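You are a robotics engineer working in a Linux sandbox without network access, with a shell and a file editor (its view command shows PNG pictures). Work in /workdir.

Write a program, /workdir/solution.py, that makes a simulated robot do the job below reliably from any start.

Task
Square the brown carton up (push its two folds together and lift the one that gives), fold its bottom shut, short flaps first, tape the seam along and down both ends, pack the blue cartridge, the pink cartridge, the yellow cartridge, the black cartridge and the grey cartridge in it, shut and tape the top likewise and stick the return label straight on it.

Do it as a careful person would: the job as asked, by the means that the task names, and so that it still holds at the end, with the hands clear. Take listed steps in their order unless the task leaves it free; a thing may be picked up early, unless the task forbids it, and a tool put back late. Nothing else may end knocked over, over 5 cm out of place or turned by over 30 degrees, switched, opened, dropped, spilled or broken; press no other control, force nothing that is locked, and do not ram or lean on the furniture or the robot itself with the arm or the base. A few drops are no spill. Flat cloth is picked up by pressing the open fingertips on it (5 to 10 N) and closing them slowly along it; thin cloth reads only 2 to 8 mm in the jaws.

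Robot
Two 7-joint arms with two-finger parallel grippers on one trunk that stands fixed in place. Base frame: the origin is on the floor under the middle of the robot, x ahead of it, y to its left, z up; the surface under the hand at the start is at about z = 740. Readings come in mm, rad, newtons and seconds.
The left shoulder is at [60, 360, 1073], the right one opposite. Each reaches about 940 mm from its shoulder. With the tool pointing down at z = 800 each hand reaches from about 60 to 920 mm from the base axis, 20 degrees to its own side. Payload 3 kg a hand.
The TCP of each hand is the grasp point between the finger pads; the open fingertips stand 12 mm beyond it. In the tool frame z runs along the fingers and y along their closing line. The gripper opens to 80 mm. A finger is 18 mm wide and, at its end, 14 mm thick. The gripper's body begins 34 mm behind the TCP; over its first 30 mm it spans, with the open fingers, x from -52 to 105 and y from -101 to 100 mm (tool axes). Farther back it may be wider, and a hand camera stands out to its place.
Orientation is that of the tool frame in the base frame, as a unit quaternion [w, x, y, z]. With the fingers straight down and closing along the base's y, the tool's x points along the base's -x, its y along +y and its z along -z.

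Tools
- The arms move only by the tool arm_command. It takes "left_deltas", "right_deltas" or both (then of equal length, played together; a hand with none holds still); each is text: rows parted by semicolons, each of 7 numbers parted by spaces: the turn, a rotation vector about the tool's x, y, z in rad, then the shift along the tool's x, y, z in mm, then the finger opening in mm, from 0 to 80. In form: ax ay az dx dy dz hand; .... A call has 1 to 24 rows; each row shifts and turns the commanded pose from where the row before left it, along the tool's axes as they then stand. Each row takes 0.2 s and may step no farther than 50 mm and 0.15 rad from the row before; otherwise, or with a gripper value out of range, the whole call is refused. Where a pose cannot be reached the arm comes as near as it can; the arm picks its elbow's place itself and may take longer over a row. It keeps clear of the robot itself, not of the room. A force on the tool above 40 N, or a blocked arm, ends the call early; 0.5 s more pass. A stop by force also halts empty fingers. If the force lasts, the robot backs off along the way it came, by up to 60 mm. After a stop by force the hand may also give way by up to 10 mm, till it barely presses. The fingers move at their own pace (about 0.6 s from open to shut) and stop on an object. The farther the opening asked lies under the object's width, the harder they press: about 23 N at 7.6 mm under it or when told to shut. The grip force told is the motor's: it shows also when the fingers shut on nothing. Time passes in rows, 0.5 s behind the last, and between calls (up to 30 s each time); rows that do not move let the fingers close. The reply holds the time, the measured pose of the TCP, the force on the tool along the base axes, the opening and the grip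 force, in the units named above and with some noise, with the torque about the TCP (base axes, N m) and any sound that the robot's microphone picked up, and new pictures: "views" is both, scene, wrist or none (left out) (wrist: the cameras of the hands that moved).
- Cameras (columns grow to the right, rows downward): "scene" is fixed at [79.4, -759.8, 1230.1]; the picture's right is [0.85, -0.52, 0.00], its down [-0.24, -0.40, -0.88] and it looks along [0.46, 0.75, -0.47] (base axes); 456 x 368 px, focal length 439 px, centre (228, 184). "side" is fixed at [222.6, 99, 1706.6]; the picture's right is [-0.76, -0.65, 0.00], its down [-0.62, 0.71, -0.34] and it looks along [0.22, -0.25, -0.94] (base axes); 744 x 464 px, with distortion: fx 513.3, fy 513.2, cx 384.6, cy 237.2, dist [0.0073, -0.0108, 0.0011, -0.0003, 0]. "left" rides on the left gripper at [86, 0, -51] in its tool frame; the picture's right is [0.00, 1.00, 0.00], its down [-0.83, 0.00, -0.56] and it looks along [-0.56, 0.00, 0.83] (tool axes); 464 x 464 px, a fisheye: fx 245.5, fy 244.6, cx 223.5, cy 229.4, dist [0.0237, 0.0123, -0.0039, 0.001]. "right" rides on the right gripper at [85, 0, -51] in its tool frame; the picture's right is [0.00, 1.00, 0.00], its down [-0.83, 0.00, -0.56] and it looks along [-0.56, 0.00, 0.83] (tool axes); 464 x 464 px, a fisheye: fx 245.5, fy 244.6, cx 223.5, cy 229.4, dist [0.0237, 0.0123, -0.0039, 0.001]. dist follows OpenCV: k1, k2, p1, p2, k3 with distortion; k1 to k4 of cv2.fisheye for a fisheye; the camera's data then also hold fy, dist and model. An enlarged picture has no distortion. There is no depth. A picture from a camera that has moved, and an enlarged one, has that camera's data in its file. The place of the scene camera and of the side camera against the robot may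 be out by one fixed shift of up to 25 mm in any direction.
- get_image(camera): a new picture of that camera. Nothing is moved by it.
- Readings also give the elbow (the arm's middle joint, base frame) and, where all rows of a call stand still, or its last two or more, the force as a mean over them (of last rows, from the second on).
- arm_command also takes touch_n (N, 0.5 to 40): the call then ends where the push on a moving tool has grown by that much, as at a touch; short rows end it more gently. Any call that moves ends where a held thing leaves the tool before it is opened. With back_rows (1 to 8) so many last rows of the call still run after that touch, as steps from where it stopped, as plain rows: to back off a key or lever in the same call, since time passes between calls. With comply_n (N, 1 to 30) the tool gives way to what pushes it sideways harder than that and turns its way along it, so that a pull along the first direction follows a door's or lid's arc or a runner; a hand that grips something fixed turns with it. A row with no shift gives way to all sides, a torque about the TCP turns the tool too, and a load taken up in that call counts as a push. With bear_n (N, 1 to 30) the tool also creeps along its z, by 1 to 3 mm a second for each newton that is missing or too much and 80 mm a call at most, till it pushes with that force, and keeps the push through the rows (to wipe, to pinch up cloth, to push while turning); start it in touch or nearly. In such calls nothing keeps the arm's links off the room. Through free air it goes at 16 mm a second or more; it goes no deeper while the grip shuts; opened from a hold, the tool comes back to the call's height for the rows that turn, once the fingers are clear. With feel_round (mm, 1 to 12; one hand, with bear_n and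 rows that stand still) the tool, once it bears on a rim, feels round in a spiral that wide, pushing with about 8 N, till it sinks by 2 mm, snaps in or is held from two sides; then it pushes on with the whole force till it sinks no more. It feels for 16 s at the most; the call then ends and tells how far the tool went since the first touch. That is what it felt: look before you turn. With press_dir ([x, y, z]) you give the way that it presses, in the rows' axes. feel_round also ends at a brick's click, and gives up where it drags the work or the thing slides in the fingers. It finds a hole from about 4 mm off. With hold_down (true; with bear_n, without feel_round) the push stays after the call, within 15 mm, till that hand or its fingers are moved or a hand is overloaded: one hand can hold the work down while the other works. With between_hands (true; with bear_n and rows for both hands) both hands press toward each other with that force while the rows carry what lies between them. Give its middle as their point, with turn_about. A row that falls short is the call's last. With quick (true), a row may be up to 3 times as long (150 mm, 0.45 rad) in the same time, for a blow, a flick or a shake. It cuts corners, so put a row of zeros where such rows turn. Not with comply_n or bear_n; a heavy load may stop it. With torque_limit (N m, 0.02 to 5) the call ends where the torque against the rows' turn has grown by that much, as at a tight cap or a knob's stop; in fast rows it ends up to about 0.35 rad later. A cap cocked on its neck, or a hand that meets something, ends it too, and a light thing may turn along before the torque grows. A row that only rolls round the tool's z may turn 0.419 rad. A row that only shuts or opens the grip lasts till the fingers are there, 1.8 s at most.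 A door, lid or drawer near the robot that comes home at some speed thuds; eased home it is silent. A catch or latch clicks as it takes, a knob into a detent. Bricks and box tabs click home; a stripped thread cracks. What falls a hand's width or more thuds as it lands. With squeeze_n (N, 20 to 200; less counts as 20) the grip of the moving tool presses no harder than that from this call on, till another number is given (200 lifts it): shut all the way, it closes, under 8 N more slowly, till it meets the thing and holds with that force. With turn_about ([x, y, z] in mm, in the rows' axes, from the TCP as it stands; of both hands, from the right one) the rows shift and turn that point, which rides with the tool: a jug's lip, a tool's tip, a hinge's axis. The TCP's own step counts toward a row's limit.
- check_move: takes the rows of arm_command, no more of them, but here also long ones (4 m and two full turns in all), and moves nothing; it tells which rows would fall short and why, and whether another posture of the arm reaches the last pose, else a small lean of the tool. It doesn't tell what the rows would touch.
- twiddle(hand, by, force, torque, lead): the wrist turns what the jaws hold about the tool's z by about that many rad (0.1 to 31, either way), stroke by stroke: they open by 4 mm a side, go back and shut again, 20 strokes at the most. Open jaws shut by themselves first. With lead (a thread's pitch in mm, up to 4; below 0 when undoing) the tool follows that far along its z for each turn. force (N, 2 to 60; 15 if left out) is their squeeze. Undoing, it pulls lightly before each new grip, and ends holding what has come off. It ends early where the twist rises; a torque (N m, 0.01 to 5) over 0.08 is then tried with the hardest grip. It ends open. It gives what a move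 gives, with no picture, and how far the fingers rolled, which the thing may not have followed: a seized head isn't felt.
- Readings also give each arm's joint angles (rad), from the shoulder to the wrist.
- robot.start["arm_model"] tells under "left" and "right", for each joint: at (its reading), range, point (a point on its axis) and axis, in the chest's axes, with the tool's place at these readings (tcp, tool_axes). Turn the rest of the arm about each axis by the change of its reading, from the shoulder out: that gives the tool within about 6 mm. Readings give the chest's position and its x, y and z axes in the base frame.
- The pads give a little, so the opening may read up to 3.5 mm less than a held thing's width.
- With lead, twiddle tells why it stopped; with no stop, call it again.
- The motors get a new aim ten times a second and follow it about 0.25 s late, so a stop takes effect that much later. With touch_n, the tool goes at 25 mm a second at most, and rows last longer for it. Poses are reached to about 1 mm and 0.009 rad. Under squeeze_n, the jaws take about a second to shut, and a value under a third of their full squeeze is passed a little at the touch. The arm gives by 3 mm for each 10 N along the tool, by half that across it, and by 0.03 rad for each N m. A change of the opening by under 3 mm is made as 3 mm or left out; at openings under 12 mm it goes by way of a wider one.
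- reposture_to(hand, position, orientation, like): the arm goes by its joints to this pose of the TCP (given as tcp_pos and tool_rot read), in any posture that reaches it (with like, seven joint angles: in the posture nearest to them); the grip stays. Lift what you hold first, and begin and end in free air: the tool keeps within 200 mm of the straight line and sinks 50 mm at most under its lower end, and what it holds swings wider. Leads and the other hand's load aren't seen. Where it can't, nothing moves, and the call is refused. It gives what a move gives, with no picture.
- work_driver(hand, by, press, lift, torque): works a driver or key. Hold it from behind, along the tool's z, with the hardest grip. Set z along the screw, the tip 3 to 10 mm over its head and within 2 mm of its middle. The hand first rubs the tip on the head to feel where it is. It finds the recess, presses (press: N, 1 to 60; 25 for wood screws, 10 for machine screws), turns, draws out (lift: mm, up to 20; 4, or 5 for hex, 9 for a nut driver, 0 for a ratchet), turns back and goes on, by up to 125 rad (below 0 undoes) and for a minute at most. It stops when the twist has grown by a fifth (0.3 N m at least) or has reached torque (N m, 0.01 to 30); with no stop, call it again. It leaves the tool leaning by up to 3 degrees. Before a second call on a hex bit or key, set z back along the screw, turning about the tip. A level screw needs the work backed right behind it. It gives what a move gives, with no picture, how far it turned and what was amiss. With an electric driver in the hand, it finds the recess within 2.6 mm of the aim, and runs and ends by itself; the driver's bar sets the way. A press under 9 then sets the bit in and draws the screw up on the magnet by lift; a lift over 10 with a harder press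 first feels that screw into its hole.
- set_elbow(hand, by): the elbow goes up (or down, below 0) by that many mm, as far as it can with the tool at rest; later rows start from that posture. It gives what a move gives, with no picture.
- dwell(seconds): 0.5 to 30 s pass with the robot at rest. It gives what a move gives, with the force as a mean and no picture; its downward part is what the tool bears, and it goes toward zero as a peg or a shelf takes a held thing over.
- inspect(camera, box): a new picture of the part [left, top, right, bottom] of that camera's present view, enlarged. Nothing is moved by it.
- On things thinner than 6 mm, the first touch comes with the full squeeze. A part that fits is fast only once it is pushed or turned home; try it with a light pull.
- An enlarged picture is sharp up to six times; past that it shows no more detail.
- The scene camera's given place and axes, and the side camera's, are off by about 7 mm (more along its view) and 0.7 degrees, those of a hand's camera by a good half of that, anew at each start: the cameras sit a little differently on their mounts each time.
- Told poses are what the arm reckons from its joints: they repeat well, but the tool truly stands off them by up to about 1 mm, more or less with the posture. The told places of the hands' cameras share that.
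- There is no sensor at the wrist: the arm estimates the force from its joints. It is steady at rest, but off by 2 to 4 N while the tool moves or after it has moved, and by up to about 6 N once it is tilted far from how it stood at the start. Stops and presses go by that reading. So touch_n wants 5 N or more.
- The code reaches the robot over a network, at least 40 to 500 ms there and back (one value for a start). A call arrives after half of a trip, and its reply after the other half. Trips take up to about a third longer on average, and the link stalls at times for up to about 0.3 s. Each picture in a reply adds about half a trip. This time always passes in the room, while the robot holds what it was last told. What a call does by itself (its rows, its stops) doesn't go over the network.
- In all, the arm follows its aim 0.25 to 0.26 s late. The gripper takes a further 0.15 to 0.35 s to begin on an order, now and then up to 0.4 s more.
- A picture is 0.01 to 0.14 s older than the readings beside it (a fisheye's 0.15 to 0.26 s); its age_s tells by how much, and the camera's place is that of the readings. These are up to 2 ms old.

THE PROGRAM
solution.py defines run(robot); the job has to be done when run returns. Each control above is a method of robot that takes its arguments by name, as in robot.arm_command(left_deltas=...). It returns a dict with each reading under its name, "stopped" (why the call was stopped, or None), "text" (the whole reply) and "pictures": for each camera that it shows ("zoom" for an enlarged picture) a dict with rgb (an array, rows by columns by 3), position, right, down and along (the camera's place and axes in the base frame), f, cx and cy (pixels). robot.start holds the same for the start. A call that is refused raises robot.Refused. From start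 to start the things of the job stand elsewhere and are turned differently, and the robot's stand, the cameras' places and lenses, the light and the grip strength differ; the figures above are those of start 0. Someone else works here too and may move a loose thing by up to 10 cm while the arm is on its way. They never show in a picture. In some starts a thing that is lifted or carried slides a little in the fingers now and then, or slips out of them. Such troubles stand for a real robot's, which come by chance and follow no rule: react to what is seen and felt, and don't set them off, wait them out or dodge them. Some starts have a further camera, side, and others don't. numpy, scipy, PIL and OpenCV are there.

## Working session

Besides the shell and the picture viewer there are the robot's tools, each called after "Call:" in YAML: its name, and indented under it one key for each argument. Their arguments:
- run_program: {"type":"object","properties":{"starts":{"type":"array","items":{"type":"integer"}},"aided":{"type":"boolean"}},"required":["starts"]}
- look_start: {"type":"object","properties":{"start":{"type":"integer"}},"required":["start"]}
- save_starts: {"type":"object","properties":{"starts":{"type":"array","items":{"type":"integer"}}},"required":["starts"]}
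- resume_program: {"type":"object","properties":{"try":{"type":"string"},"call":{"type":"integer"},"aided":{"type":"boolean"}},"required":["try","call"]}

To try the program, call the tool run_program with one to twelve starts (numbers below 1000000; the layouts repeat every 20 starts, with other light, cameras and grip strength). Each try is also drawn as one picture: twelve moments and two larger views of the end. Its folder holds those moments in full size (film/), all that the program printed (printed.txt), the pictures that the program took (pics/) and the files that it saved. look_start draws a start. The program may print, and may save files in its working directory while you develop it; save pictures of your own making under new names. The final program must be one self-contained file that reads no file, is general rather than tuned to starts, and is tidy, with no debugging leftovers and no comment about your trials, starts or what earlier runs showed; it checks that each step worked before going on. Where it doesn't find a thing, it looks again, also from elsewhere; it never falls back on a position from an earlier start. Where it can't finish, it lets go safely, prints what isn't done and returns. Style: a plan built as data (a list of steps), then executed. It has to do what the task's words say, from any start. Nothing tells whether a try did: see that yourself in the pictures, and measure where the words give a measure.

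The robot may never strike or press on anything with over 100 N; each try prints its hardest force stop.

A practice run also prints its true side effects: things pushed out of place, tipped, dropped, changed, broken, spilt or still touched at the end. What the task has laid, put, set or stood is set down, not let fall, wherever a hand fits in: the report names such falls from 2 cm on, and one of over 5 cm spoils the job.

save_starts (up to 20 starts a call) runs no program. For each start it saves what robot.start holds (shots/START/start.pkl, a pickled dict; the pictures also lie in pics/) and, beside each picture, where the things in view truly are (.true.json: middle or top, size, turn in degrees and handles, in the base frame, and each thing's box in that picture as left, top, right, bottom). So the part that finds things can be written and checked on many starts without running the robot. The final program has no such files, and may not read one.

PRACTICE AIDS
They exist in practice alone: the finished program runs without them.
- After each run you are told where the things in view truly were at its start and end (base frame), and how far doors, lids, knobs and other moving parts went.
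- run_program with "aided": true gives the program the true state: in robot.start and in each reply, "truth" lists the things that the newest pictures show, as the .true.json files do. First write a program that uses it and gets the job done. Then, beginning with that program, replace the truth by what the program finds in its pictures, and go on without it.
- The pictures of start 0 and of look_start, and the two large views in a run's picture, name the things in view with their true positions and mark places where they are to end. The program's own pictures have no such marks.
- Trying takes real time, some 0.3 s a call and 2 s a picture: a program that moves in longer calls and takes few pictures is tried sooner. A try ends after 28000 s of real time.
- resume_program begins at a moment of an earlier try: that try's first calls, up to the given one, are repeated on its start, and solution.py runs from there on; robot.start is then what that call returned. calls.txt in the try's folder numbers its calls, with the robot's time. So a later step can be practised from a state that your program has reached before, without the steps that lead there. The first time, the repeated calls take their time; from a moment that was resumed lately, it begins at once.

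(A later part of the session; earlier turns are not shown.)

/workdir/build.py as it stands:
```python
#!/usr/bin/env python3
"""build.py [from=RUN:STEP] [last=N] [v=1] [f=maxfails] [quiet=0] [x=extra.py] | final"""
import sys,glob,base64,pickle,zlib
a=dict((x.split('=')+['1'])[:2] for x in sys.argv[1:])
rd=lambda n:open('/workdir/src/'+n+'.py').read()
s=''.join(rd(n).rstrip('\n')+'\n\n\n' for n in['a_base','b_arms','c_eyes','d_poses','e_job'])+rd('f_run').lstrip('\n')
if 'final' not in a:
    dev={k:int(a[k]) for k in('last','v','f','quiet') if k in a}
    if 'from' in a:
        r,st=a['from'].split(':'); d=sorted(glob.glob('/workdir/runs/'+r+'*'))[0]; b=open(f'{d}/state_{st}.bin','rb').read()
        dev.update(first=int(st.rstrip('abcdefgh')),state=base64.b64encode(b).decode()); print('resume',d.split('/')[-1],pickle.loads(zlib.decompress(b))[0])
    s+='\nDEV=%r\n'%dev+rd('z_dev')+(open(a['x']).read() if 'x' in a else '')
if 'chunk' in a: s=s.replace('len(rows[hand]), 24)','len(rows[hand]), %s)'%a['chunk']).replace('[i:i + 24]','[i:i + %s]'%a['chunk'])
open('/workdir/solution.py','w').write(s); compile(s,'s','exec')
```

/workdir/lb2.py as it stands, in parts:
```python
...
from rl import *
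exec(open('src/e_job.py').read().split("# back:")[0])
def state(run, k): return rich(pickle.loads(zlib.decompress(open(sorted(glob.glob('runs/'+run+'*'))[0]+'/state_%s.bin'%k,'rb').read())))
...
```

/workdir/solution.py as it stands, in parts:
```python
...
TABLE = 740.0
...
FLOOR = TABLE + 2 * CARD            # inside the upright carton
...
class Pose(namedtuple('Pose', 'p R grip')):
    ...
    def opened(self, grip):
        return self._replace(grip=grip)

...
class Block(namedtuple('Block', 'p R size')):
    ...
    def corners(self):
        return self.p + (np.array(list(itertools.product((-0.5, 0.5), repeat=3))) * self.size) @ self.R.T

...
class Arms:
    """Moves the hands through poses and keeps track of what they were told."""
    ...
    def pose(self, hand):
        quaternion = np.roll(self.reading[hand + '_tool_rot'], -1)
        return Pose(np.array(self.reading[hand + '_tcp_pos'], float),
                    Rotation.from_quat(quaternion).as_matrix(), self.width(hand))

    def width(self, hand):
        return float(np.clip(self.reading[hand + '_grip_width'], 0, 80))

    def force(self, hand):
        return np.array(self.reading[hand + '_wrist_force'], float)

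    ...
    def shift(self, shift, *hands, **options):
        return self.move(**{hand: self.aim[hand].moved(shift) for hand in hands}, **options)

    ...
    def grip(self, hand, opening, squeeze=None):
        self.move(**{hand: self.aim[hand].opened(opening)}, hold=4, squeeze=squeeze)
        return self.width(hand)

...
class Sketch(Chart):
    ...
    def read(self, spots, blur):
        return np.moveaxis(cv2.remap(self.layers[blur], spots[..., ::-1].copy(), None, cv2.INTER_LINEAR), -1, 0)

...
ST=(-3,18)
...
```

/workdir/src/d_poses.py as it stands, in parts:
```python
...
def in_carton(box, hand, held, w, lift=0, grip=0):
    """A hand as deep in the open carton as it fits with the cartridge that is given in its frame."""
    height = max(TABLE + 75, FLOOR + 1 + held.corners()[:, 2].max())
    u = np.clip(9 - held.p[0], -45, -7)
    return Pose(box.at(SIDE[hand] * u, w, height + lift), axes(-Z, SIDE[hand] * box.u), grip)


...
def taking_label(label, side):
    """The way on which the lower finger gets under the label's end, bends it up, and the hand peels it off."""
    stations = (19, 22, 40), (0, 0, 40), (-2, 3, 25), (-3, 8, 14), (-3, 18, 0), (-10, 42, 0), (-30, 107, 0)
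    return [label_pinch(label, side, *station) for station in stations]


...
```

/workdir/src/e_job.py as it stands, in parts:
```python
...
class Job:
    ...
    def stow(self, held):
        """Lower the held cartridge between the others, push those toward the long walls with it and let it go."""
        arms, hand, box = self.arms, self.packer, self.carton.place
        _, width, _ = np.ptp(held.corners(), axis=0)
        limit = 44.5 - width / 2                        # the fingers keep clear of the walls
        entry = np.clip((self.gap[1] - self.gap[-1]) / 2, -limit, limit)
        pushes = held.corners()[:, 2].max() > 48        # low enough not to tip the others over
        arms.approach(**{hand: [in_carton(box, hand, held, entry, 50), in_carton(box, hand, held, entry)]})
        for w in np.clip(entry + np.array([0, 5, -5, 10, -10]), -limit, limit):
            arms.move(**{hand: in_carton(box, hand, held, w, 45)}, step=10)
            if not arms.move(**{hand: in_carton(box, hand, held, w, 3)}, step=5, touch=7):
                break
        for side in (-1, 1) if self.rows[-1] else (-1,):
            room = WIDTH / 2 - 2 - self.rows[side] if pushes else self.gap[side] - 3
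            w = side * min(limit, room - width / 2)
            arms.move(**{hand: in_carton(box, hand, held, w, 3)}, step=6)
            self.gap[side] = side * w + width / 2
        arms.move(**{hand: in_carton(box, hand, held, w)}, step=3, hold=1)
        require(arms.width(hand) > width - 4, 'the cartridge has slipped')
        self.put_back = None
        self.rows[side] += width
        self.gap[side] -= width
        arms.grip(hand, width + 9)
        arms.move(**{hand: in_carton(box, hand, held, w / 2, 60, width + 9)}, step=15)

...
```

```bash
cd /workdir && cp -r src old/src_ctx19 && sed -i 's/(-3, 8, 14), (-3, 18, 0), (-10, 42, 0)/(-3, 8, 14), (-6, 25, 0), (-10, 42, 0)/' src/d_poses.py && grep -n "stations = (19" src/d_poses.py && cat > xrel.py <<'E'


def run(robot):
    np.set_printoptions(precision=1, suppress=True, linewidth=200)
    class R:
        start = dict(robot.start); Refused = robot.Refused
        def __getattr__(self, n): return getattr(robot, n)
    arms = Arms(R())
    def show(n):
        t = [x for x in robot.get_image(camera='left').get('truth', []) if 'cartridge' in x['name'] and x['centre'][2] > 770]
        print(n, arms.pose('left').p, arms.force('left'), arms.width('left'), arms.reading['left_finger_force'], [(x['name'], x['centre'], x.get('tilt')) for x in t])
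    show('held')
    for g in ST:
        if g < 0: arms.shift(Z * g, 'left', hold=2) 
        else: arms.grip('left', g)
        show(g)
        if g < 0 and 0: break
    arms.shift(Z * 60, 'left', step=15)
E
sed -i "s/    arms = Arms(R())\n    def show(n):/X/" xrel.py; python3 - <<'E'
s=open('/workdir/xrel.py').read().replace("    show('held')","    arms.aim['left'] = arms.aim['left'].opened(0)\n    show('held')")
open('/workdir/xrel.py','w').write(s)
E
./build.py final && (echo "ST=(24,33)"; cat xrel.py) >> solution.py
```

```text
211:    stations = (19, 22, 40), (0, 0, 40), (-2, 3, 25), (-3, 8, 14), (-6, 25, 0), (-10, 42, 0), (-30, 107, 0)
```

Call:
resume_program:
  try: "118_start113"
  call: 371
  aided: true

```text
start 113: the program ran to its end; ended at 819 s after 6 calls; force stops 0; side effects: blue cartridge was let fall 2 cm into its place; black cartridge was let fall 2 cm into its place; picture: runs/122_start113/film.png
truly, at the start (base frame, mm): brown carton middle [446.0, -76.0, 742.0], turned -75.0 degrees; blue cartridge middle [353.0, 143.0, 764.0], turned -93.0 degrees; brown carton inside top [403.0, -87.0, 818.0], turned -75.0 degrees; pink cartridge middle [409.0, 138.0, 764.0], turned -98.0 degrees; yellow cartridge middle [465.0, 134.0, 764.0], turned -94.0 degrees; black cartridge middle [521.0, 129.0, 764.0], turned -92.0 degrees; grey cartridge middle [576.0, 125.0, 764.0], turned -97.0 degrees; return label middle [417.0, 284.0, 815.0], turned -84.0 degrees; brown carton back top flap middle [571.0, -197.0, 751.0], turned to 0.0 degrees (shut 90.0, open 0.0); brown carton back wall middle [485.0, -220.0, 751.0], turned to 178.0 degrees (shut 90.0, open 0.0); brown carton front top flap middle [531.0, -52.0, 742.0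], turned to 0.0 degrees (shut 90.0, open 0.0); brown carton left top flap middle [518.0, -19.0, 748.0], turned to 0.0 degrees (shut 90.0, open 0.0); brown carton left wall middle [436.0, -42.0, 748.0], turned to 2.0 degrees (shut 90.0, open 0.0); brown carton back bottom flap middle [400.0, -244.0, 751.0], turned to 0.0 degrees (shut 90.0, open 0.0); carton leaflet middle [811.0, -105.0, 873.0], turned -105.0 degrees; brown carton front bottom flap middle [360.0, -99.0, 742.0], turned to 0.0 degrees (shut 90.0, open 0.0)
truly, at the end (base frame, mm): brown carton middle [516.0, -190.0, 792.0], turned -105.0 degrees; blue cartridge middle [388.0, -158.0, 766.0], turned -105.0 degrees; brown carton inside top [442.0, -171.0, 748.0], turned -105.0 degrees; pink cartridge middle [502.0, -186.0, 767.0], turned -105.0 degrees; yellow cartridge middle [476.0, -190.0, 766.0], turned -105.0 degrees; black cartridge middle [451.0, -184.0, 766.0], turned -105.0 degrees; grey cartridge middle [576.0, 125.0, 764.0], turned -97.0 degrees; return label middle [417.0, 284.0, 815.0], turned -84.0 degrees; brown carton right top flap middle [413.0, -282.0, 877.0], turned to 0.0 degrees (shut 90.0, open 0.0); brown carton front top flap middle [553.0, -200.0, 846.0], turned to -84.9 degrees (shut 90.0, open 0.0); brown carton back wall middle [366.0, -157.0, 793.0], turned to 92.0 degrees (shut 90.0, open 0.0); brown carton left top flap middle [469.0, -65.0, 877.0], turned to 0.0 degrees (shut 90.0, open 0.0); brown carton right wall middle [413.0, -282.0, 792.0], turned to 88.0 degrees (shut 90.0, open 0.0); brown carton back top flap middle [329.0, -147.0, 848.0], turned to -82.2 degrees (shut 90.0, open 0.0); brown carton front bottom flap middle [479.0, -181.0, 742.0], turned to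 90.2 degrees (shut 90.0, open 0.0); brown carton back bottom flap middle [403.0, -166.0, 742.0], turned to 89.9 degrees (shut 90.0, open 0.0)
truly, parts that move: brown carton back top flap turns from 90 (shut) to 0 (open) degrees: 0 at the start, -138.4 to 0.6 on the way, -82.2 at the end; brown carton back wall turns from 90 (shut) to 0 (open) degrees: 178 at the start, 45 to 178 on the way, 92 at the end; brown carton front top flap turns from 90 (shut) to 0 (open) degrees: 0 at the start, -142.7 to 0.8 on the way, -84.9 at the end; brown carton left top flap turns from 90 (shut) to 0 (open) degrees: 0 at the start, 0 to 0 on the way, 0 at the end; brown carton left wall turns from 90 (shut) to 0 (open) degrees: 2 at the start, 2 to 135 on the way, 88 at the end; brown carton back bottom flap turns from 90 (shut) to 0 (open) degrees: 0 at the start, -2.1 to 90.3 on the way, 89.9 at the end; brown carton front bottom flap turns from 90 (shut) to 0 (open) degrees: 0 at the start, 0 to 90.3 on the way, 90.2 at the end; brown carton left bottom flap turns from 90 (shut) to 0 (open) degrees: 0 at the start, 0 to 143.7 on the way, 89.9 at the end
held [ 450.3 -190.1  816.8] [ 1.9 -0.5  1.9] 23.5 31.9 [('black cartridge', [456.0, -170.0, 787.0], 28)]
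24 [ 450.3 -190.2  817. ] [ 1.9 -0.5  2.1] 23.5 0.0 []
33 [ 450.3 -190.2  817. ] [ 1.8 -0.5  2.2] 32.6 0.1 []
```

```bash
cd /workdir && ./build.py final && (echo "ST=(-1.5,-1,-1,-1,-1,-1,33)"; cat xrel.py) >> solution.py
```

```text
(no output)
```

Call:
resume_program:
  try: "118_start113"
  call: 371
  aided: true

```text
start 113: the program ran to its end; ended at 825 s after 16 calls; force stops 0; side effects: blue cartridge was let fall 2 cm into its place; picture: runs/123_start113/film.png
truly, at the start (base frame, mm): brown carton middle [446.0, -76.0, 742.0], turned -75.0 degrees; blue cartridge middle [353.0, 143.0, 764.0], turned -93.0 degrees; brown carton inside top [403.0, -87.0, 818.0], turned -75.0 degrees; pink cartridge middle [409.0, 138.0, 764.0], turned -98.0 degrees; yellow cartridge middle [465.0, 134.0, 764.0], turned -94.0 degrees; black cartridge middle [521.0, 129.0, 764.0], turned -92.0 degrees; grey cartridge middle [576.0, 125.0, 764.0], turned -97.0 degrees; return label middle [417.0, 284.0, 815.0], turned -84.0 degrees; brown carton back top flap middle [571.0, -197.0, 751.0], turned to 0.0 degrees (shut 90.0, open 0.0); brown carton back wall middle [485.0, -220.0, 751.0], turned to 178.0 degrees (shut 90.0, open 0.0); brown carton front top flap middle [531.0, -52.0, 742.0], turned to 0.0 degrees (shut 90.0, open 0.0); brown carton left top flap middle [518.0, -19.0, 748.0], turned to 0.0 degrees (shut 90.0, open 0.0); brown carton left wall middle [436.0, -42.0, 748.0], turned to 2.0 degrees (shut 90.0, open 0.0); brown carton back bottom flap middle [400.0, -244.0, 751.0], turned to 0.0 degrees (shut 90.0, open 0.0); carton leaflet middle [811.0, -105.0, 873.0], turned -105.0 degrees; brown carton front bottom flap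 middle [360.0, -99.0, 742.0], turned to 0.0 degrees (shut 90.0, open 0.0)
truly, at the end (base frame, mm): brown carton middle [517.0, -188.0, 792.0], turned -105.0 degrees; blue cartridge middle [388.0, -156.0, 766.0], turned -105.0 degrees; brown carton inside top [442.0, -169.0, 748.0], turned -105.0 degrees; pink cartridge middle [503.0, -185.0, 767.0], turned -105.0 degrees; yellow cartridge middle [477.0, -188.0, 766.0], turned -105.0 degrees; black cartridge middle [454.0, -183.0, 766.0], turned -105.0 degrees; grey cartridge middle [576.0, 125.0, 764.0], turned -97.0 degrees; return label middle [417.0, 284.0, 815.0], turned -84.0 degrees; brown carton right top flap middle [414.0, -280.0, 877.0], turned to 0.0 degrees (shut 90.0, open 0.0); brown carton front top flap middle [553.0, -198.0, 846.0], turned to -85.0 degrees (shut 90.0, open 0.0); brown carton back wall middle [367.0, -155.0, 793.0], turned to 92.0 degrees (shut 90.0, open 0.0); brown carton right wall middle [413.0, -280.0, 792.0], turned to 88.0 degrees (shut 90.0, open 0.0); brown carton left top flap middle [470.0, -63.0, 877.0], turned to 0.0 degrees (shut 90.0, open 0.0); brown carton back top flap middle [330.0, -145.0, 848.0], turned to -82.1 degrees (shut 90.0, open 0.0); brown carton front bottom flap middle [480.0, -179.0, 742.0], turned to 90.1 degrees (shut 90.0, open 0.0); brown carton right bottom flap middle [422.0, -243.0, 746.0], turned to 89.8 degrees (shut 90.0, open 0.0)
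truly, parts that move: brown carton back top flap turns from 90 (shut) to 0 (open) degrees: 0 at the start, -82.1 to 0 on the way, -82.1 at the end; brown carton back wall turns from 90 (shut) to 0 (open) degrees: 178 at the start, 92 to 178 on the way, 92 at the end; brown carton front top flap turns from 90 (shut) to 0 (open) degrees: 0 at the start, -87.3 to 0 on the way, -85 at the end; brown carton left top flap turns from 90 (shut) to 0 (open) degrees: 0 at the start, 0 to 0 on the way, 0 at the end; brown carton left wall turns from 90 (shut) to 0 (open) degrees: 2 at the start, 2 to 2 on the way, 2 at the end; brown carton back bottom flap turns from 90 (shut) to 0 (open) degrees: 0 at the start, 0 to 89.9 on the way, 89.9 at the end; brown carton front bottom flap turns from 90 (shut) to 0 (open) degrees: 0 at the start, 0 to 90.2 on the way, 90.1 at the end; brown carton right bottom flap turns from 90 (shut) to 0 (open) degrees: 89.9 at the start, 89.8 to 89.9 on the way, 89.8 at the end
held [ 450.3 -190.1  816.8] [ 1.9 -0.5  1.9] 23.5 31.9 [('black cartridge', [456.0, -170.0, 787.0], 28)]
-1.5 [ 450.1 -189.9  815.3] [ 1.6 -0.2  2.4] 23.5 31.7 [('black cartridge', [456.0, -171.0, 786.0], 28)]
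-1 [ 450.2 -190.2  814.8] [ 1.2 -0.6  1.9] 23.5 32.5 [('black cartridge', [456.0, -171.0, 785.0], 28)]
-1 [ 450.1 -190.4  813.7] [ 1.1 -0.3  1.6] 23.5 31.9 [('black cartridge', [456.0, -171.0, 784.0], 28)]
-1 [ 449.9 -190.5  813.1] [ 1.3 -0.3  1.8] 23.5 32.0 [('black cartridge', [456.0, -171.0, 783.0], 28)]
-1 [ 450.8 -190.3  812. ] [ 0.8 -0.6  1.8] 23.5 32.2 [('black cartridge', [457.0, -171.0, 782.0], 28)]
-1 [ 450.4 -190.3  811.7] [ 1.5 -1.6  2.8] 23.5 31.8 [('black cartridge', [457.0, -171.0, 782.0], 28)]
33 [ 450.6 -190.3  811.2] [ 1.8 -0.1  1.6] 33.7 0.0 []
```

```bash
cd /workdir && python3 - <<'E'
def sub(f,a,b,n=1):
    s=open(f).read(); assert s.count(a)==n,(a,s.count(a)); open(f,'w').write(s.replace(a,b))
D,E='src/d_poses.py','src/e_job.py'
sub(D,"height = max(TABLE + 75, FLOOR + 1 + held.corners()[:, 2].max())","height = max(TABLE + 72, FLOOR - 2 + held.corners()[:, 2].max())")
sub(E,"[in_carton(box, hand, held, entry, 50), in_carton(box, hand, held, entry)]","[in_carton(box, hand, held, entry, 53), in_carton(box, hand, held, entry)]")
sub(E,"in_carton(box, hand, held, w, 45)","in_carton(box, hand, held, w, 48)")
sub(E,"in_carton(box, hand, held, w, 3)","in_carton(box, hand, held, w, 6)",2)
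sub(E,"in_carton(box, hand, held, w / 2, 60, width + 9)","in_carton(box, hand, held, w / 2, 63, width + 9)")
E
grep -n "in_carton" src/*.py; ./build.py final && python3 tidy.py && diff old/final_118.py solution.py
```

```text
src/d_poses.py:197:def in_carton(box, hand, held, w, lift=0, grip=0):
src/e_job.py:513:        arms.approach(**{hand: [in_carton(box, hand, held, entry, 53), in_carton(box, hand, held, entry)]})
src/e_job.py:515:            arms.move(**{hand: in_carton(box, hand, held, w, 48)}, step=10)
src/e_job.py:516:            if not arms.move(**{hand: in_carton(box, hand, held, w, 6)}, step=5, touch=7):
src/e_job.py:521:            arms.move(**{hand: in_carton(box, hand, held, w, 6)}, step=6)
src/e_job.py:523:        arms.move(**{hand: in_carton(box, hand, held, w)}, step=3, hold=1)
src/e_job.py:529:        arms.move(**{hand: in_carton(box, hand, held, w / 2, 63, width + 9)}, step=15)
lines 2065 long [] trail [] triple blank 0
store-only attrs []
[]
1344c1344
<     height = max(TABLE + 75, FLOOR + 1 + held.corners()[:, 2].max())
---
>     height = max(TABLE + 72, FLOOR - 2 + held.corners()[:, 2].max())
1356c1356
<     stations = (19, 22, 40), (0, 0, 40), (-2, 3, 25), (-3, 8, 14), (-3, 18, 0), (-10, 42, 0), (-30, 107, 0)
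---
>     stations = (19, 22, 40), (0, 0, 40), (-2, 3, 25), (-3, 8, 14), (-6, 25, 0), (-10, 42, 0), (-30, 107, 0)
1891c1891
<         arms.approach(**{hand: [in_carton(box, hand, held, entry, 50), in_carton(box, hand, held, entry)]})
---
>         arms.approach(**{hand: [in_carton(box, hand, held, entry, 53), in_carton(box, hand, held, entry)]})
1893,1894c1893,1894
<             arms.move(**{hand: in_carton(box, hand, held, w, 45)}, step=10)
<             if not arms.move(**{hand: in_carton(box, hand, held, w, 3)}, step=5, touch=7):
---
>             arms.move(**{hand: in_carton(box, hand, held, w, 48)}, step=10)
>             if not arms.move(**{hand: in_carton(box, hand, held, w, 6)}, step=5, touch=7):
1899c1899
<             arms.move(**{hand: in_carton(box, hand, held, w, 3)}, step=6)
---
>             arms.move(**{hand: in_carton(box, hand, held, w, 6)}, step=6)
1907c1907
<         arms.move(**{hand: in_carton(box, hand, held, w / 2, 60, width + 9)}, step=15)
---
>         arms.move(**{hand: in_carton(box, hand, held, w / 2, 63, width + 9)}, step=15)
```

Call:
run_program:
  starts: [121,103,106,107,108,110,111,115,109,133,138,57]

```text
start 121: the program ran to its end; ended at 1322 s after 608 calls; force stops 0; side effects: none; picture: runs/124_start121/film.png
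truly, at the start (base frame, mm): brown carton middle [486.0, -236.0, 742.0], turned -95.0 degrees; blue cartridge middle [367.0, -19.0, 764.0], turned -90.0 degrees; brown carton inside top [442.0, -232.0, 818.0], turned -95.0 degrees; pink cartridge middle [422.0, -22.0, 764.0], turned -95.0 degrees; yellow cartridge middle [478.0, -24.0, 764.0], turned -91.0 degrees; black cartridge middle [535.0, -26.0, 764.0], turned -89.0 degrees; grey cartridge middle [590.0, -29.0, 764.0], turned -94.0 degrees; return label middle [462.0, 137.0, 815.0], turned -78.0 degrees; label feeder middle [495.0, 144.0, 777.0], turned -78.0 degrees; brown carton back wall middle [472.0, -386.0, 751.0], turned to 178.0 degrees (shut 90.0, open 0.0); brown carton left wall middle [490.0, -201.0, 748.0], turned to 2.0 degrees (shut 90.0, open 0.0); brown carton front bottom flap middle [398.0, -228.0, 742.0], turned to 0.0 degrees (shut 90.0, open 0.0); brown carton back bottom flap middle [384.0, -377.0, 751.0], turned to 0.0 degrees (shut 90.0, open 0.0); brown carton left bottom flap middle [405.0, -194.0, 748.0], turned to 0.0 degrees (shut 90.0, open 0.0); cartridge tray middle [478.0, -24.0, 747.0], turned -92.0 degrees; brown carton front top flap middle [575.0, -245.0, 742.0], turned to 0.0 degrees (shut 90.0, open 0.0)
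truly, at the end (base frame, mm): brown carton middle [506.0, -352.0, 792.0], turned -112.0 degrees; blue cartridge middle [383.0, -298.0, 766.0], turned 68.0 degrees; brown carton inside top [435.0, -323.0, 748.0], turned -112.0 degrees; pink cartridge middle [491.0, -350.0, 767.0], turned 68.0 degrees; yellow cartridge middle [469.0, -342.0, 765.0], turned 68.0 degrees; black cartridge middle [446.0, -333.0, 765.0], turned 68.0 degrees; grey cartridge middle [424.0, -323.0, 767.0], turned 68.0 degrees; return label middle [400.0, -301.0, 845.0], turned 159.0 degrees; green tape gun middle [445.0, -666.0, 769.0], turned 14.0 degrees; brown carton right top flap middle [405.0, -393.0, 839.0], turned to 90.1 degrees (shut 90.0, open 0.0); brown carton right wall middle [392.0, -429.0, 792.0], turned to 88.1 degrees (shut 90.0, open 0.0); green two-by-four brick middle [551.0, 550.0, 752.0], turned 91.0 degrees; blue two-by-two brick middle [611.0, 533.0, 752.0], turned -92.0 degrees; brown carton front top flap middle [471.0, -337.0, 843.0], turned to 90.0 degrees (shut 90.0, open 0.0); label feeder middle [495.0, 144.0, 777.0], turned -78.0 degrees; brown carton back top flap middle [398.0, -313.0, 843.0], turned to 90.2 degrees (shut 90.0, open 0.0)
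truly, parts that move: brown carton back wall turns from 90 (shut) to 0 (open) degrees: 178 at the start, 45.1 to 178 on the way, 91.9 at the end; brown carton left wall turns from 90 (shut) to 0 (open) degrees: 2 at the start, 2 to 100.8 on the way, 88.1 at the end; brown carton front bottom flap turns from 90 (shut) to 0 (open) degrees: 0 at the start, 0 to 90.3 on the way, 90 at the end; brown carton back bottom flap turns from 90 (shut) to 0 (open) degrees: 0 at the start, -2.1 to 90.3 on the way, 90 at the end; brown carton left bottom flap turns from 90 (shut) to 0 (open) degrees: 0 at the start, 0 to 145 on the way, 89.7 at the end; brown carton front top flap turns from 90 (shut) to 0 (open) degrees: 0 at the start, -140.9 to 90.3 on the way, 90 at the end; brown carton back top flap turns from 90 (shut) to 0 (open) degrees: 0 at the start, -139 to 90.3 on the way, 90.2 at the end; brown carton right wall turns from 90 (shut) to 0 (open) degrees: 2 at the start, 2 to 134.9 on the way, 88.1 at the end
The carton is packed, taped and labelled.

start 103: the program ran to its end; ended at 1560 s after 620 calls; force stops 0; side effects: none; picture: runs/124_start103/film.png
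truly, at the start (base frame, mm): brown carton middle [650.0, -215.0, 742.0], turned -105.0 degrees; blue cartridge middle [564.0, 48.0, 764.0], turned -90.0 degrees; brown carton inside top [607.0, -203.0, 818.0], turned -105.0 degrees; pink cartridge middle [620.0, 46.0, 764.0], turned -95.0 degrees; yellow cartridge middle [676.0, 44.0, 764.0], turned -91.0 degrees; black cartridge middle [732.0, 42.0, 764.0], turned -89.0 degrees; grey cartridge middle [788.0, 40.0, 764.0], turned -94.0 degrees; return label middle [646.0, 188.0, 815.0], turned -84.0 degrees; label feeder middle [679.0, 191.0, 777.0], turned -84.0 degrees; brown carton back bottom flap middle [525.0, -337.0, 751.0], turned to 0.0 degrees (shut 90.0, open 0.0); brown carton back wall middle [610.0, -360.0, 751.0], turned to 178.0 degrees (shut 90.0, open 0.0); brown carton right bottom flap middle [519.0, -371.0, 744.0], turned to -0.0 degrees (shut 90.0, open 0.0); brown carton right wall middle [601.0, -394.0, 744.0], turned to 2.0 degrees (shut 90.0, open 0.0); cartridge tray middle [676.0, 44.0, 747.0], turned -92.0 degrees; brown carton front bottom flap middle [564.0, -192.0, 742.0], turned to 0.0 degrees (shut 90.0, open 0.0); brown carton left bottom flap middle [577.0, -159.0, 748.0], turned to 0.0 degrees (shut 90.0, open 0.0)
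truly, at the end (base frame, mm): brown carton middle [659.0, -270.0, 792.0], turned -104.0 degrees; blue cartridge middle [530.0, -233.0, 766.0], turned 76.0 degrees; pink cartridge middle [644.0, -270.0, 767.0], turned 76.0 degrees; yellow cartridge middle [620.0, -265.0, 767.0], turned 76.0 degrees; black cartridge middle [597.0, -259.0, 767.0], turned 77.0 degrees; grey cartridge middle [574.0, -244.0, 766.0], turned 79.0 degrees; return label middle [543.0, -238.0, 845.0], turned 166.0 degrees; label feeder middle [679.0, 191.0, 777.0], turned -84.0 degrees; brown carton right top flap middle [564.0, -325.0, 839.0], turned to 89.9 degrees (shut 90.0, open 0.0); brown carton right wall middle [556.0, -362.0, 792.0], turned to 87.8 degrees (shut 90.0, open 0.0)
truly, parts that move: brown carton back bottom flap turns from 90 (shut) to 0 (open) degrees: 0 at the start, -2 to 90.3 on the way, 90 at the end; brown carton back wall turns from 90 (shut) to 0 (open) degrees: 178 at the start, 45 to 178 on the way, 92.2 at the end; brown carton right bottom flap turns from 90 (shut) to 0 (open) degrees: -0 at the start, -0 to 152.5 on the way, 89.7 at the end; brown carton right wall turns from 90 (shut) to 0 (open) degrees: 2 at the start, 2 to 135 on the way, 87.8 at the end; brown carton front bottom flap turns from 90 (shut) to 0 (open) degrees: 0 at the start, 0 to 90.3 on the way, 90 at the end; brown carton left bottom flap turns from 90 (shut) to 0 (open) degrees: 0 at the start, 0 to 145.8 on the way, 89.7 at the end; brown carton back top flap turns from 90 (shut) to 0 (open) degrees: 0 at the start, -146 to 90.3 on the way, 90.2 at the end; brown carton left wall turns from 90 (shut) to 0 (open) degrees: 2 at the start, 2 to 135 on the way, 87.8 at the end
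The carton is packed, taped and labelled.

start 106: the program ran to its end; ended at 1483 s after 600 calls; force stops 0; side effects: none; picture: runs/124_start106/film.png
truly, at the start (base frame, mm): brown carton middle [520.0, -194.0, 742.0], turned -80.0 degrees; blue cartridge middle [448.0, 23.0, 764.0], turned -93.0 degrees; brown carton inside top [476.0, -202.0, 818.0], turned -80.0 degrees; pink cartridge middle [504.0, 18.0, 764.0], turned -98.0 degrees; yellow cartridge middle [559.0, 14.0, 764.0], turned -94.0 degrees; black cartridge middle [615.0, 9.0, 764.0], turned -92.0 degrees; grey cartridge middle [671.0, 5.0, 764.0], turned -97.0 degrees; return label middle [557.0, 213.0, 815.0], turned -114.0 degrees; brown carton back top flap middle [633.0, -327.0, 751.0], turned to 0.0 degrees (shut 90.0, open 0.0); brown carton back wall middle [545.0, -342.0, 751.0], turned to 178.0 degrees (shut 90.0, open 0.0); brown carton right wall middle [551.0, -377.0, 744.0], turned to 2.0 degrees (shut 90.0, open 0.0); brown carton back bottom flap middle [458.0, -357.0, 751.0], turned to 0.0 degrees (shut 90.0, open 0.0); brown carton right bottom flap middle [468.0, -391.0, 744.0], turned to -0.0 degrees (shut 90.0, open 0.0); brown carton front top flap middle [608.0, -179.0, 742.0], turned to 0.0 degrees (shut 90.0, open 0.0); brown carton left top flap middle [598.0, -145.0, 748.0], turned to 0.0 degrees (shut 90.0, open 0.0); brown carton left wall middle [514.0, -160.0, 748.0], turned to 2.0 degrees (shut 90.0, open 0.0)
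truly, at the end (base frame, mm): brown carton middle [557.0, -314.0, 792.0], turned -109.0 degrees; blue cartridge middle [427.0, -275.0, 767.0], turned 70.0 degrees; brown carton inside top [484.0, -288.0, 748.0], turned -109.0 degrees; pink cartridge middle [541.0, -312.0, 765.0], turned 70.0 degrees; yellow cartridge middle [518.0, -305.0, 765.0], turned 70.0 degrees; black cartridge middle [495.0, -297.0, 767.0], turned 70.0 degrees; grey cartridge middle [472.0, -291.0, 765.0], turned 70.0 degrees; return label middle [445.0, -272.0, 845.0], turned 161.0 degrees; green tape gun middle [561.0, -567.0, 769.0], turned -4.0 degrees; brown carton right top flap middle [458.0, -360.0, 839.0], turned to 90.6 degrees (shut 90.0, open 0.0); label feeder middle [588.0, 200.0, 777.0], turned -114.0 degrees; brown carton right wall middle [446.0, -396.0, 792.0], turned to 88.2 degrees (shut 90.0, open 0.0); green two-by-four brick middle [651.0, 600.0, 752.0], turned 91.0 degrees; brown carton front top flap middle [521.0, -301.0, 843.0], turned to 90.1 degrees (shut 90.0, open 0.0); brown carton back top flap middle [446.0, -280.0, 843.0], turned to 90.3 degrees (shut 90.0, open 0.0); blue two-by-two brick middle [711.0, 583.0, 752.0], turned -92.0 degrees
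truly, parts that move: brown carton back top flap turns from 90 (shut) to 0 (open) degrees: 0 at the start, -148.8 to 90.3 on the way, 90.3 at the end; brown carton back wall turns from 90 (shut) to 0 (open) degrees: 178 at the start, 45.1 to 178 on the way, 91.8 at the end; brown carton right wall turns from 90 (shut) to 0 (open) degrees: 2 at the start, 2 to 134.9 on the way, 88.2 at the end; brown carton back bottom flap turns from 90 (shut) to 0 (open) degrees: 0 at the start, -2 to 90.3 on the way, 90 at the end; brown carton right bottom flap turns from 90 (shut) to 0 (open) degrees: -0 at the start, -0 to 148.7 on the way, 89.7 at the end; brown carton front top flap turns from 90 (shut) to 0 (open) degrees: 0 at the start, -134.2 to 90.3 on the way, 90.1 at the end; brown carton left top flap turns from 90 (shut) to 0 (open) degrees: 0 at the start, 0 to 145.1 on the way, 90 at the end; brown carton left wall turns from 90 (shut) to 0 (open) degrees: 2 at the start, 2 to 134.9 on the way, 88.2 at the end
The carton is packed, taped and labelled.

start 107: the program ran to its end; ended at 1457 s after 600 calls; force stops 0; side effects: none; picture: runs/124_start107/film.png
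truly, at the start (base frame, mm): brown carton middle [558.0, -221.0, 742.0], turned -83.0 degrees; blue cartridge middle [457.0, 17.0, 764.0], turned -92.0 degrees; brown carton inside top [513.0, -226.0, 818.0], turned -83.0 degrees; pink cartridge middle [513.0, 14.0, 764.0], turned -97.0 degrees; yellow cartridge middle [569.0, 10.0, 764.0], turned -93.0 degrees; black cartridge middle [625.0, 6.0, 764.0], turned -91.0 degrees; grey cartridge middle [681.0, 3.0, 764.0], turned -96.0 degrees; return label middle [565.0, 170.0, 815.0], turned -88.0 degrees; label feeder middle [598.0, 172.0, 777.0], turned -88.0 degrees; brown carton back top flap middle [664.0, -359.0, 751.0], turned to 0.0 degrees (shut 90.0, open 0.0); brown carton front top flap middle [646.0, -210.0, 742.0], turned to 0.0 degrees (shut 90.0, open 0.0); brown carton left top flap middle [638.0, -176.0, 748.0], turned to 0.0 degrees (shut 90.0, open 0.0); brown carton back wall middle [576.0, -370.0, 751.0], turned to 178.0 degrees (shut 90.0, open 0.0); cartridge tray middle [569.0, 10.0, 747.0], turned -94.0 degrees; brown carton left wall middle [553.0, -186.0, 748.0], turned to 2.0 degrees (shut 90.0, open 0.0); brown carton right top flap middle [664.0, -394.0, 744.0], turned to -0.0 degrees (shut 90.0, open 0.0)
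truly, at the end (base frame, mm): brown carton middle [555.0, -317.0, 792.0], turned -109.0 degrees; blue cartridge middle [430.0, -268.0, 766.0], turned 71.0 degrees; brown carton inside top [483.0, -292.0, 748.0], turned -109.0 degrees; pink cartridge middle [544.0, -305.0, 766.0], turned 72.0 degrees; yellow cartridge middle [518.0, -308.0, 767.0], turned 71.0 degrees; black cartridge middle [495.0, -298.0, 767.0], turned 72.0 degrees; grey cartridge middle [471.0, -293.0, 767.0], turned 71.0 degrees; return label middle [443.0, -273.0, 845.0], turned 161.0 degrees; green tape gun middle [541.0, -548.0, 769.0], turned -18.0 degrees; brown carton right top flap middle [458.0, -362.0, 839.0], turned to 90.0 degrees (shut 90.0, open 0.0); brown carton right wall middle [446.0, -399.0, 792.0], turned to 88.8 degrees (shut 90.0, open 0.0); label feeder middle [598.0, 172.0, 777.0], turned -87.0 degrees; green two-by-four brick middle [651.0, 600.0, 752.0], turned 91.0 degrees; brown carton front top flap middle [519.0, -304.0, 843.0], turned to 90.1 degrees (shut 90.0, open 0.0); brown carton back top flap middle [445.0, -282.0, 843.0], turned to 90.3 degrees (shut 90.0, open 0.0); blue two-by-two brick middle [711.0, 583.0, 752.0], turned -92.0 degrees
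truly, parts that move: brown carton back top flap turns from 90 (shut) to 0 (open) degrees: 0 at the start, -150.8 to 90.3 on the way, 90.3 at the end; brown carton front top flap turns from 90 (shut) to 0 (open) degrees: 0 at the start, -131.7 to 90.3 on the way, 90.1 at the end; brown carton left top flap turns from 90 (shut) to 0 (open) degrees: 0 at the start, 0 to 149.2 on the way, 90 at the end; brown carton back wall turns from 90 (shut) to 0 (open) degrees: 178 at the start, 45 to 178 on the way, 91.2 at the end; brown carton left wall turns from 90 (shut) to 0 (open) degrees: 2 at the start, 2 to 99.2 on the way, 88.8 at the end; brown carton right top flap turns from 90 (shut) to 0 (open) degrees: -0 at the start, -0 to 147.8 on the way, 90 at the end; brown carton right wall turns from 90 (shut) to 0 (open) degrees: 2 at the start, 2 to 135 on the way, 88.8 at the end; brown carton back bottom flap turns from 90 (shut) to 0 (open) degrees: 0 at the start, -2 to 90.4 on the way, 90 at the end
The carton is packed, taped and labelled.

start 108: the program ran to its end; ended at 1292 s after 574 calls; force stops 0; side effects: none; picture: runs/124_start108/film.png
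truly, at the start (base frame, mm): brown carton middle [465.0, -238.0, 742.0], turned -118.0 degrees; blue cartridge middle [440.0, -8.0, 764.0], turned -87.0 degrees; brown carton inside top [426.0, -217.0, 818.0], turned -118.0 degrees; pink cartridge middle [496.0, -7.0, 764.0], turned -92.0 degrees; yellow cartridge middle [552.0, -6.0, 764.0], turned -88.0 degrees; black cartridge middle [608.0, -4.0, 764.0], turned -86.0 degrees; grey cartridge middle [664.0, -3.0, 764.0], turned -91.0 degrees; return label middle [408.0, 146.0, 815.0], turned -94.0 degrees; label feeder middle [441.0, 144.0, 777.0], turned -94.0 degrees; cartridge tray middle [552.0, -6.0, 747.0], turned -89.0 degrees; brown carton left top flap middle [557.0, -247.0, 748.0], turned to 0.0 degrees (shut 90.0, open 0.0); brown carton left wall middle [482.0, -207.0, 748.0], turned to 2.0 degrees (shut 90.0, open 0.0); brown carton front top flap middle [544.0, -279.0, 742.0], turned to 0.0 degrees (shut 90.0, open 0.0); brown carton back wall middle [395.0, -370.0, 751.0], turned to 178.0 degrees (shut 90.0, open 0.0); brown carton back top flap middle [473.0, -412.0, 751.0], turned to 0.0 degrees (shut 90.0, open 0.0); brown carton left bottom flap middle [407.0, -167.0, 748.0], turned to 0.0 degrees (shut 90.0, open 0.0)
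truly, at the end (base frame, mm): brown carton middle [506.0, -330.0, 792.0], turned -112.0 degrees; blue cartridge middle [380.0, -284.0, 767.0], turned 67.0 degrees; brown carton inside top [435.0, -301.0, 748.0], turned -112.0 degrees; pink cartridge middle [490.0, -328.0, 767.0], turned 67.0 degrees; yellow cartridge middle [467.0, -320.0, 765.0], turned 67.0 degrees; black cartridge middle [445.0, -312.0, 765.0], turned 67.0 degrees; grey cartridge middle [423.0, -302.0, 767.0], turned 67.0 degrees; return label middle [408.0, 146.0, 815.0], turned -94.0 degrees; green tape gun middle [288.0, -550.0, 769.0], turned -44.0 degrees; brown carton right top flap middle [406.0, -371.0, 839.0], turned to 90.2 degrees (shut 90.0, open 0.0); brown carton right wall middle [392.0, -406.0, 792.0], turned to 88.4 degrees (shut 90.0, open 0.0); brown carton front top flap middle [486.0, -322.0, 874.0], turned to 34.8 degrees (shut 90.0, open 0.0); label feeder middle [441.0, 144.0, 777.0], turned -94.0 degrees; black two-by-four building plate middle [682.0, 519.0, 745.0], turned -89.0 degrees; brown carton back top flap middle [383.0, -284.0, 875.0], turned to 34.2 degrees (shut 90.0, open 0.0); brown carton right bottom flap middle [406.0, -371.0, 745.0], turned to 89.7 degrees (shut 90.0, open 0.0)
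truly, parts that move: brown carton left top flap turns from 90 (shut) to 0 (open) degrees: 0 at the start, 0 to 146.9 on the way, 87.8 at the end; brown carton left wall turns from 90 (shut) to 0 (open) degrees: 2 at the start, 2 to 97.9 on the way, 88.4 at the end; brown carton front top flap turns from 90 (shut) to 0 (open) degrees: 0 at the start, -138.6 to 90.3 on the way, 34.8 at the end; brown carton back wall turns from 90 (shut) to 0 (open) degrees: 178 at the start, 45.5 to 178 on the way, 91.6 at the end; brown carton back top flap turns from 90 (shut) to 0 (open) degrees: 0 at the start, -140.3 to 90.3 on the way, 34.2 at the end; brown carton left bottom flap turns from 90 (shut) to 0 (open) degrees: 0 at the start, 0 to 145.8 on the way, 89.7 at the end; brown carton front bottom flap turns from 90 (shut) to 0 (open) degrees: 0 at the start, 0 to 90.3 on the way, 90 at the end; brown carton back bottom flap turns from 90 (shut) to 0 (open) degrees: 0 at the start, -2 to 90.3 on the way, 90 at the end
Could not put the tape gun back after the bottom: stopped in row 9 (right hand): the held thing left the tool; the commanded pose is now the measured one
Could not put the tape gun back after the bottom: the fingers met something on their way
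Could not put the tape gun back after the bottom: the fingers met something on their way
Could not put the tape gun back after the bottom: the fingers met something on their way
Could not take the tape gun for the top: the fingers met something on their way
Could not take the tape gun for the top: the fingers met something on their way
Could not take the tape gun for the top: the fingers met something on their way
Could not take the tape gun for the top: the fingers met something on their way
Not done: put the tape gun back after the bottom; take the tape gun for the top; tape the top; put the tape gun back after the top; check the tape on the top; lay the label on the carton; press the label down; take the hands clear

start 110: the program ran to its end; ended at 1795 s after 695 calls; force stops 0; side effects: none; picture: runs/124_start110/film.png
truly, at the start (base frame, mm): brown carton middle [412.0, -208.0, 742.0], turned -76.0 degrees; blue cartridge middle [320.0, 30.0, 764.0], turned -93.0 degrees; brown carton inside top [369.0, -219.0, 818.0], turned -76.0 degrees; pink cartridge middle [375.0, 26.0, 764.0], turned -98.0 degrees; yellow cartridge middle [431.0, 21.0, 764.0], turned -94.0 degrees; black cartridge middle [487.0, 17.0, 764.0], turned -92.0 degrees; grey cartridge middle [543.0, 12.0, 764.0], turned -97.0 degrees; return label middle [404.0, 202.0, 815.0], turned -100.0 degrees; label feeder middle [436.0, 197.0, 777.0], turned -100.0 degrees; brown carton left top flap middle [487.0, -154.0, 748.0], turned to 0.0 degrees (shut 90.0, open 0.0); brown carton front top flap middle [499.0, -187.0, 742.0], turned to 0.0 degrees (shut 90.0, open 0.0); brown carton left wall middle [404.0, -174.0, 748.0], turned to 2.0 degrees (shut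 90.0, open 0.0); brown carton back top flap middle [534.0, -332.0, 751.0], turned to 0.0 degrees (shut 90.0, open 0.0); brown carton back wall middle [448.0, -353.0, 751.0], turned to 178.0 degrees (shut 90.0, open 0.0); cartridge tray middle [431.0, 21.0, 747.0], turned -95.0 degrees; brown carton left bottom flap middle [322.0, -194.0, 748.0], turned to 0.0 degrees (shut 90.0, open 0.0)
truly, at the end (base frame, mm): brown carton middle [508.0, -309.0, 792.0], turned -110.0 degrees; blue cartridge middle [382.0, -263.0, 765.0], turned -111.0 degrees; pink cartridge middle [491.0, -311.0, 766.0], turned -110.0 degrees; yellow cartridge middle [472.0, -292.0, 765.0], turned -110.0 degrees; black cartridge middle [449.0, -285.0, 765.0], turned -110.0 degrees; grey cartridge middle [425.0, -278.0, 767.0], turned -111.0 degrees; return label middle [396.0, -262.0, 845.0], turned 160.0 degrees; green tape gun middle [490.0, -601.0, 769.0], turned -2.0 degrees; label feeder middle [436.0, 197.0, 777.0], turned -100.0 degrees; brown carton right top flap middle [409.0, -353.0, 839.0], turned to 89.9 degrees (shut 90.0, open 0.0); brown carton right wall middle [397.0, -389.0, 792.0], turned to 88.0 degrees (shut 90.0, open 0.0); green two-by-four brick middle [551.0, 600.0, 752.0], turned 91.0 degrees; blue two-by-two brick middle [611.0, 583.0, 752.0], turned -92.0 degrees; black two-by-four building plate middle [683.0, 569.0, 745.0], turned -89.0 degrees; brown carton front top flap middle [473.0, -296.0, 843.0], turned to 90.0 degrees (shut 90.0, open 0.0)
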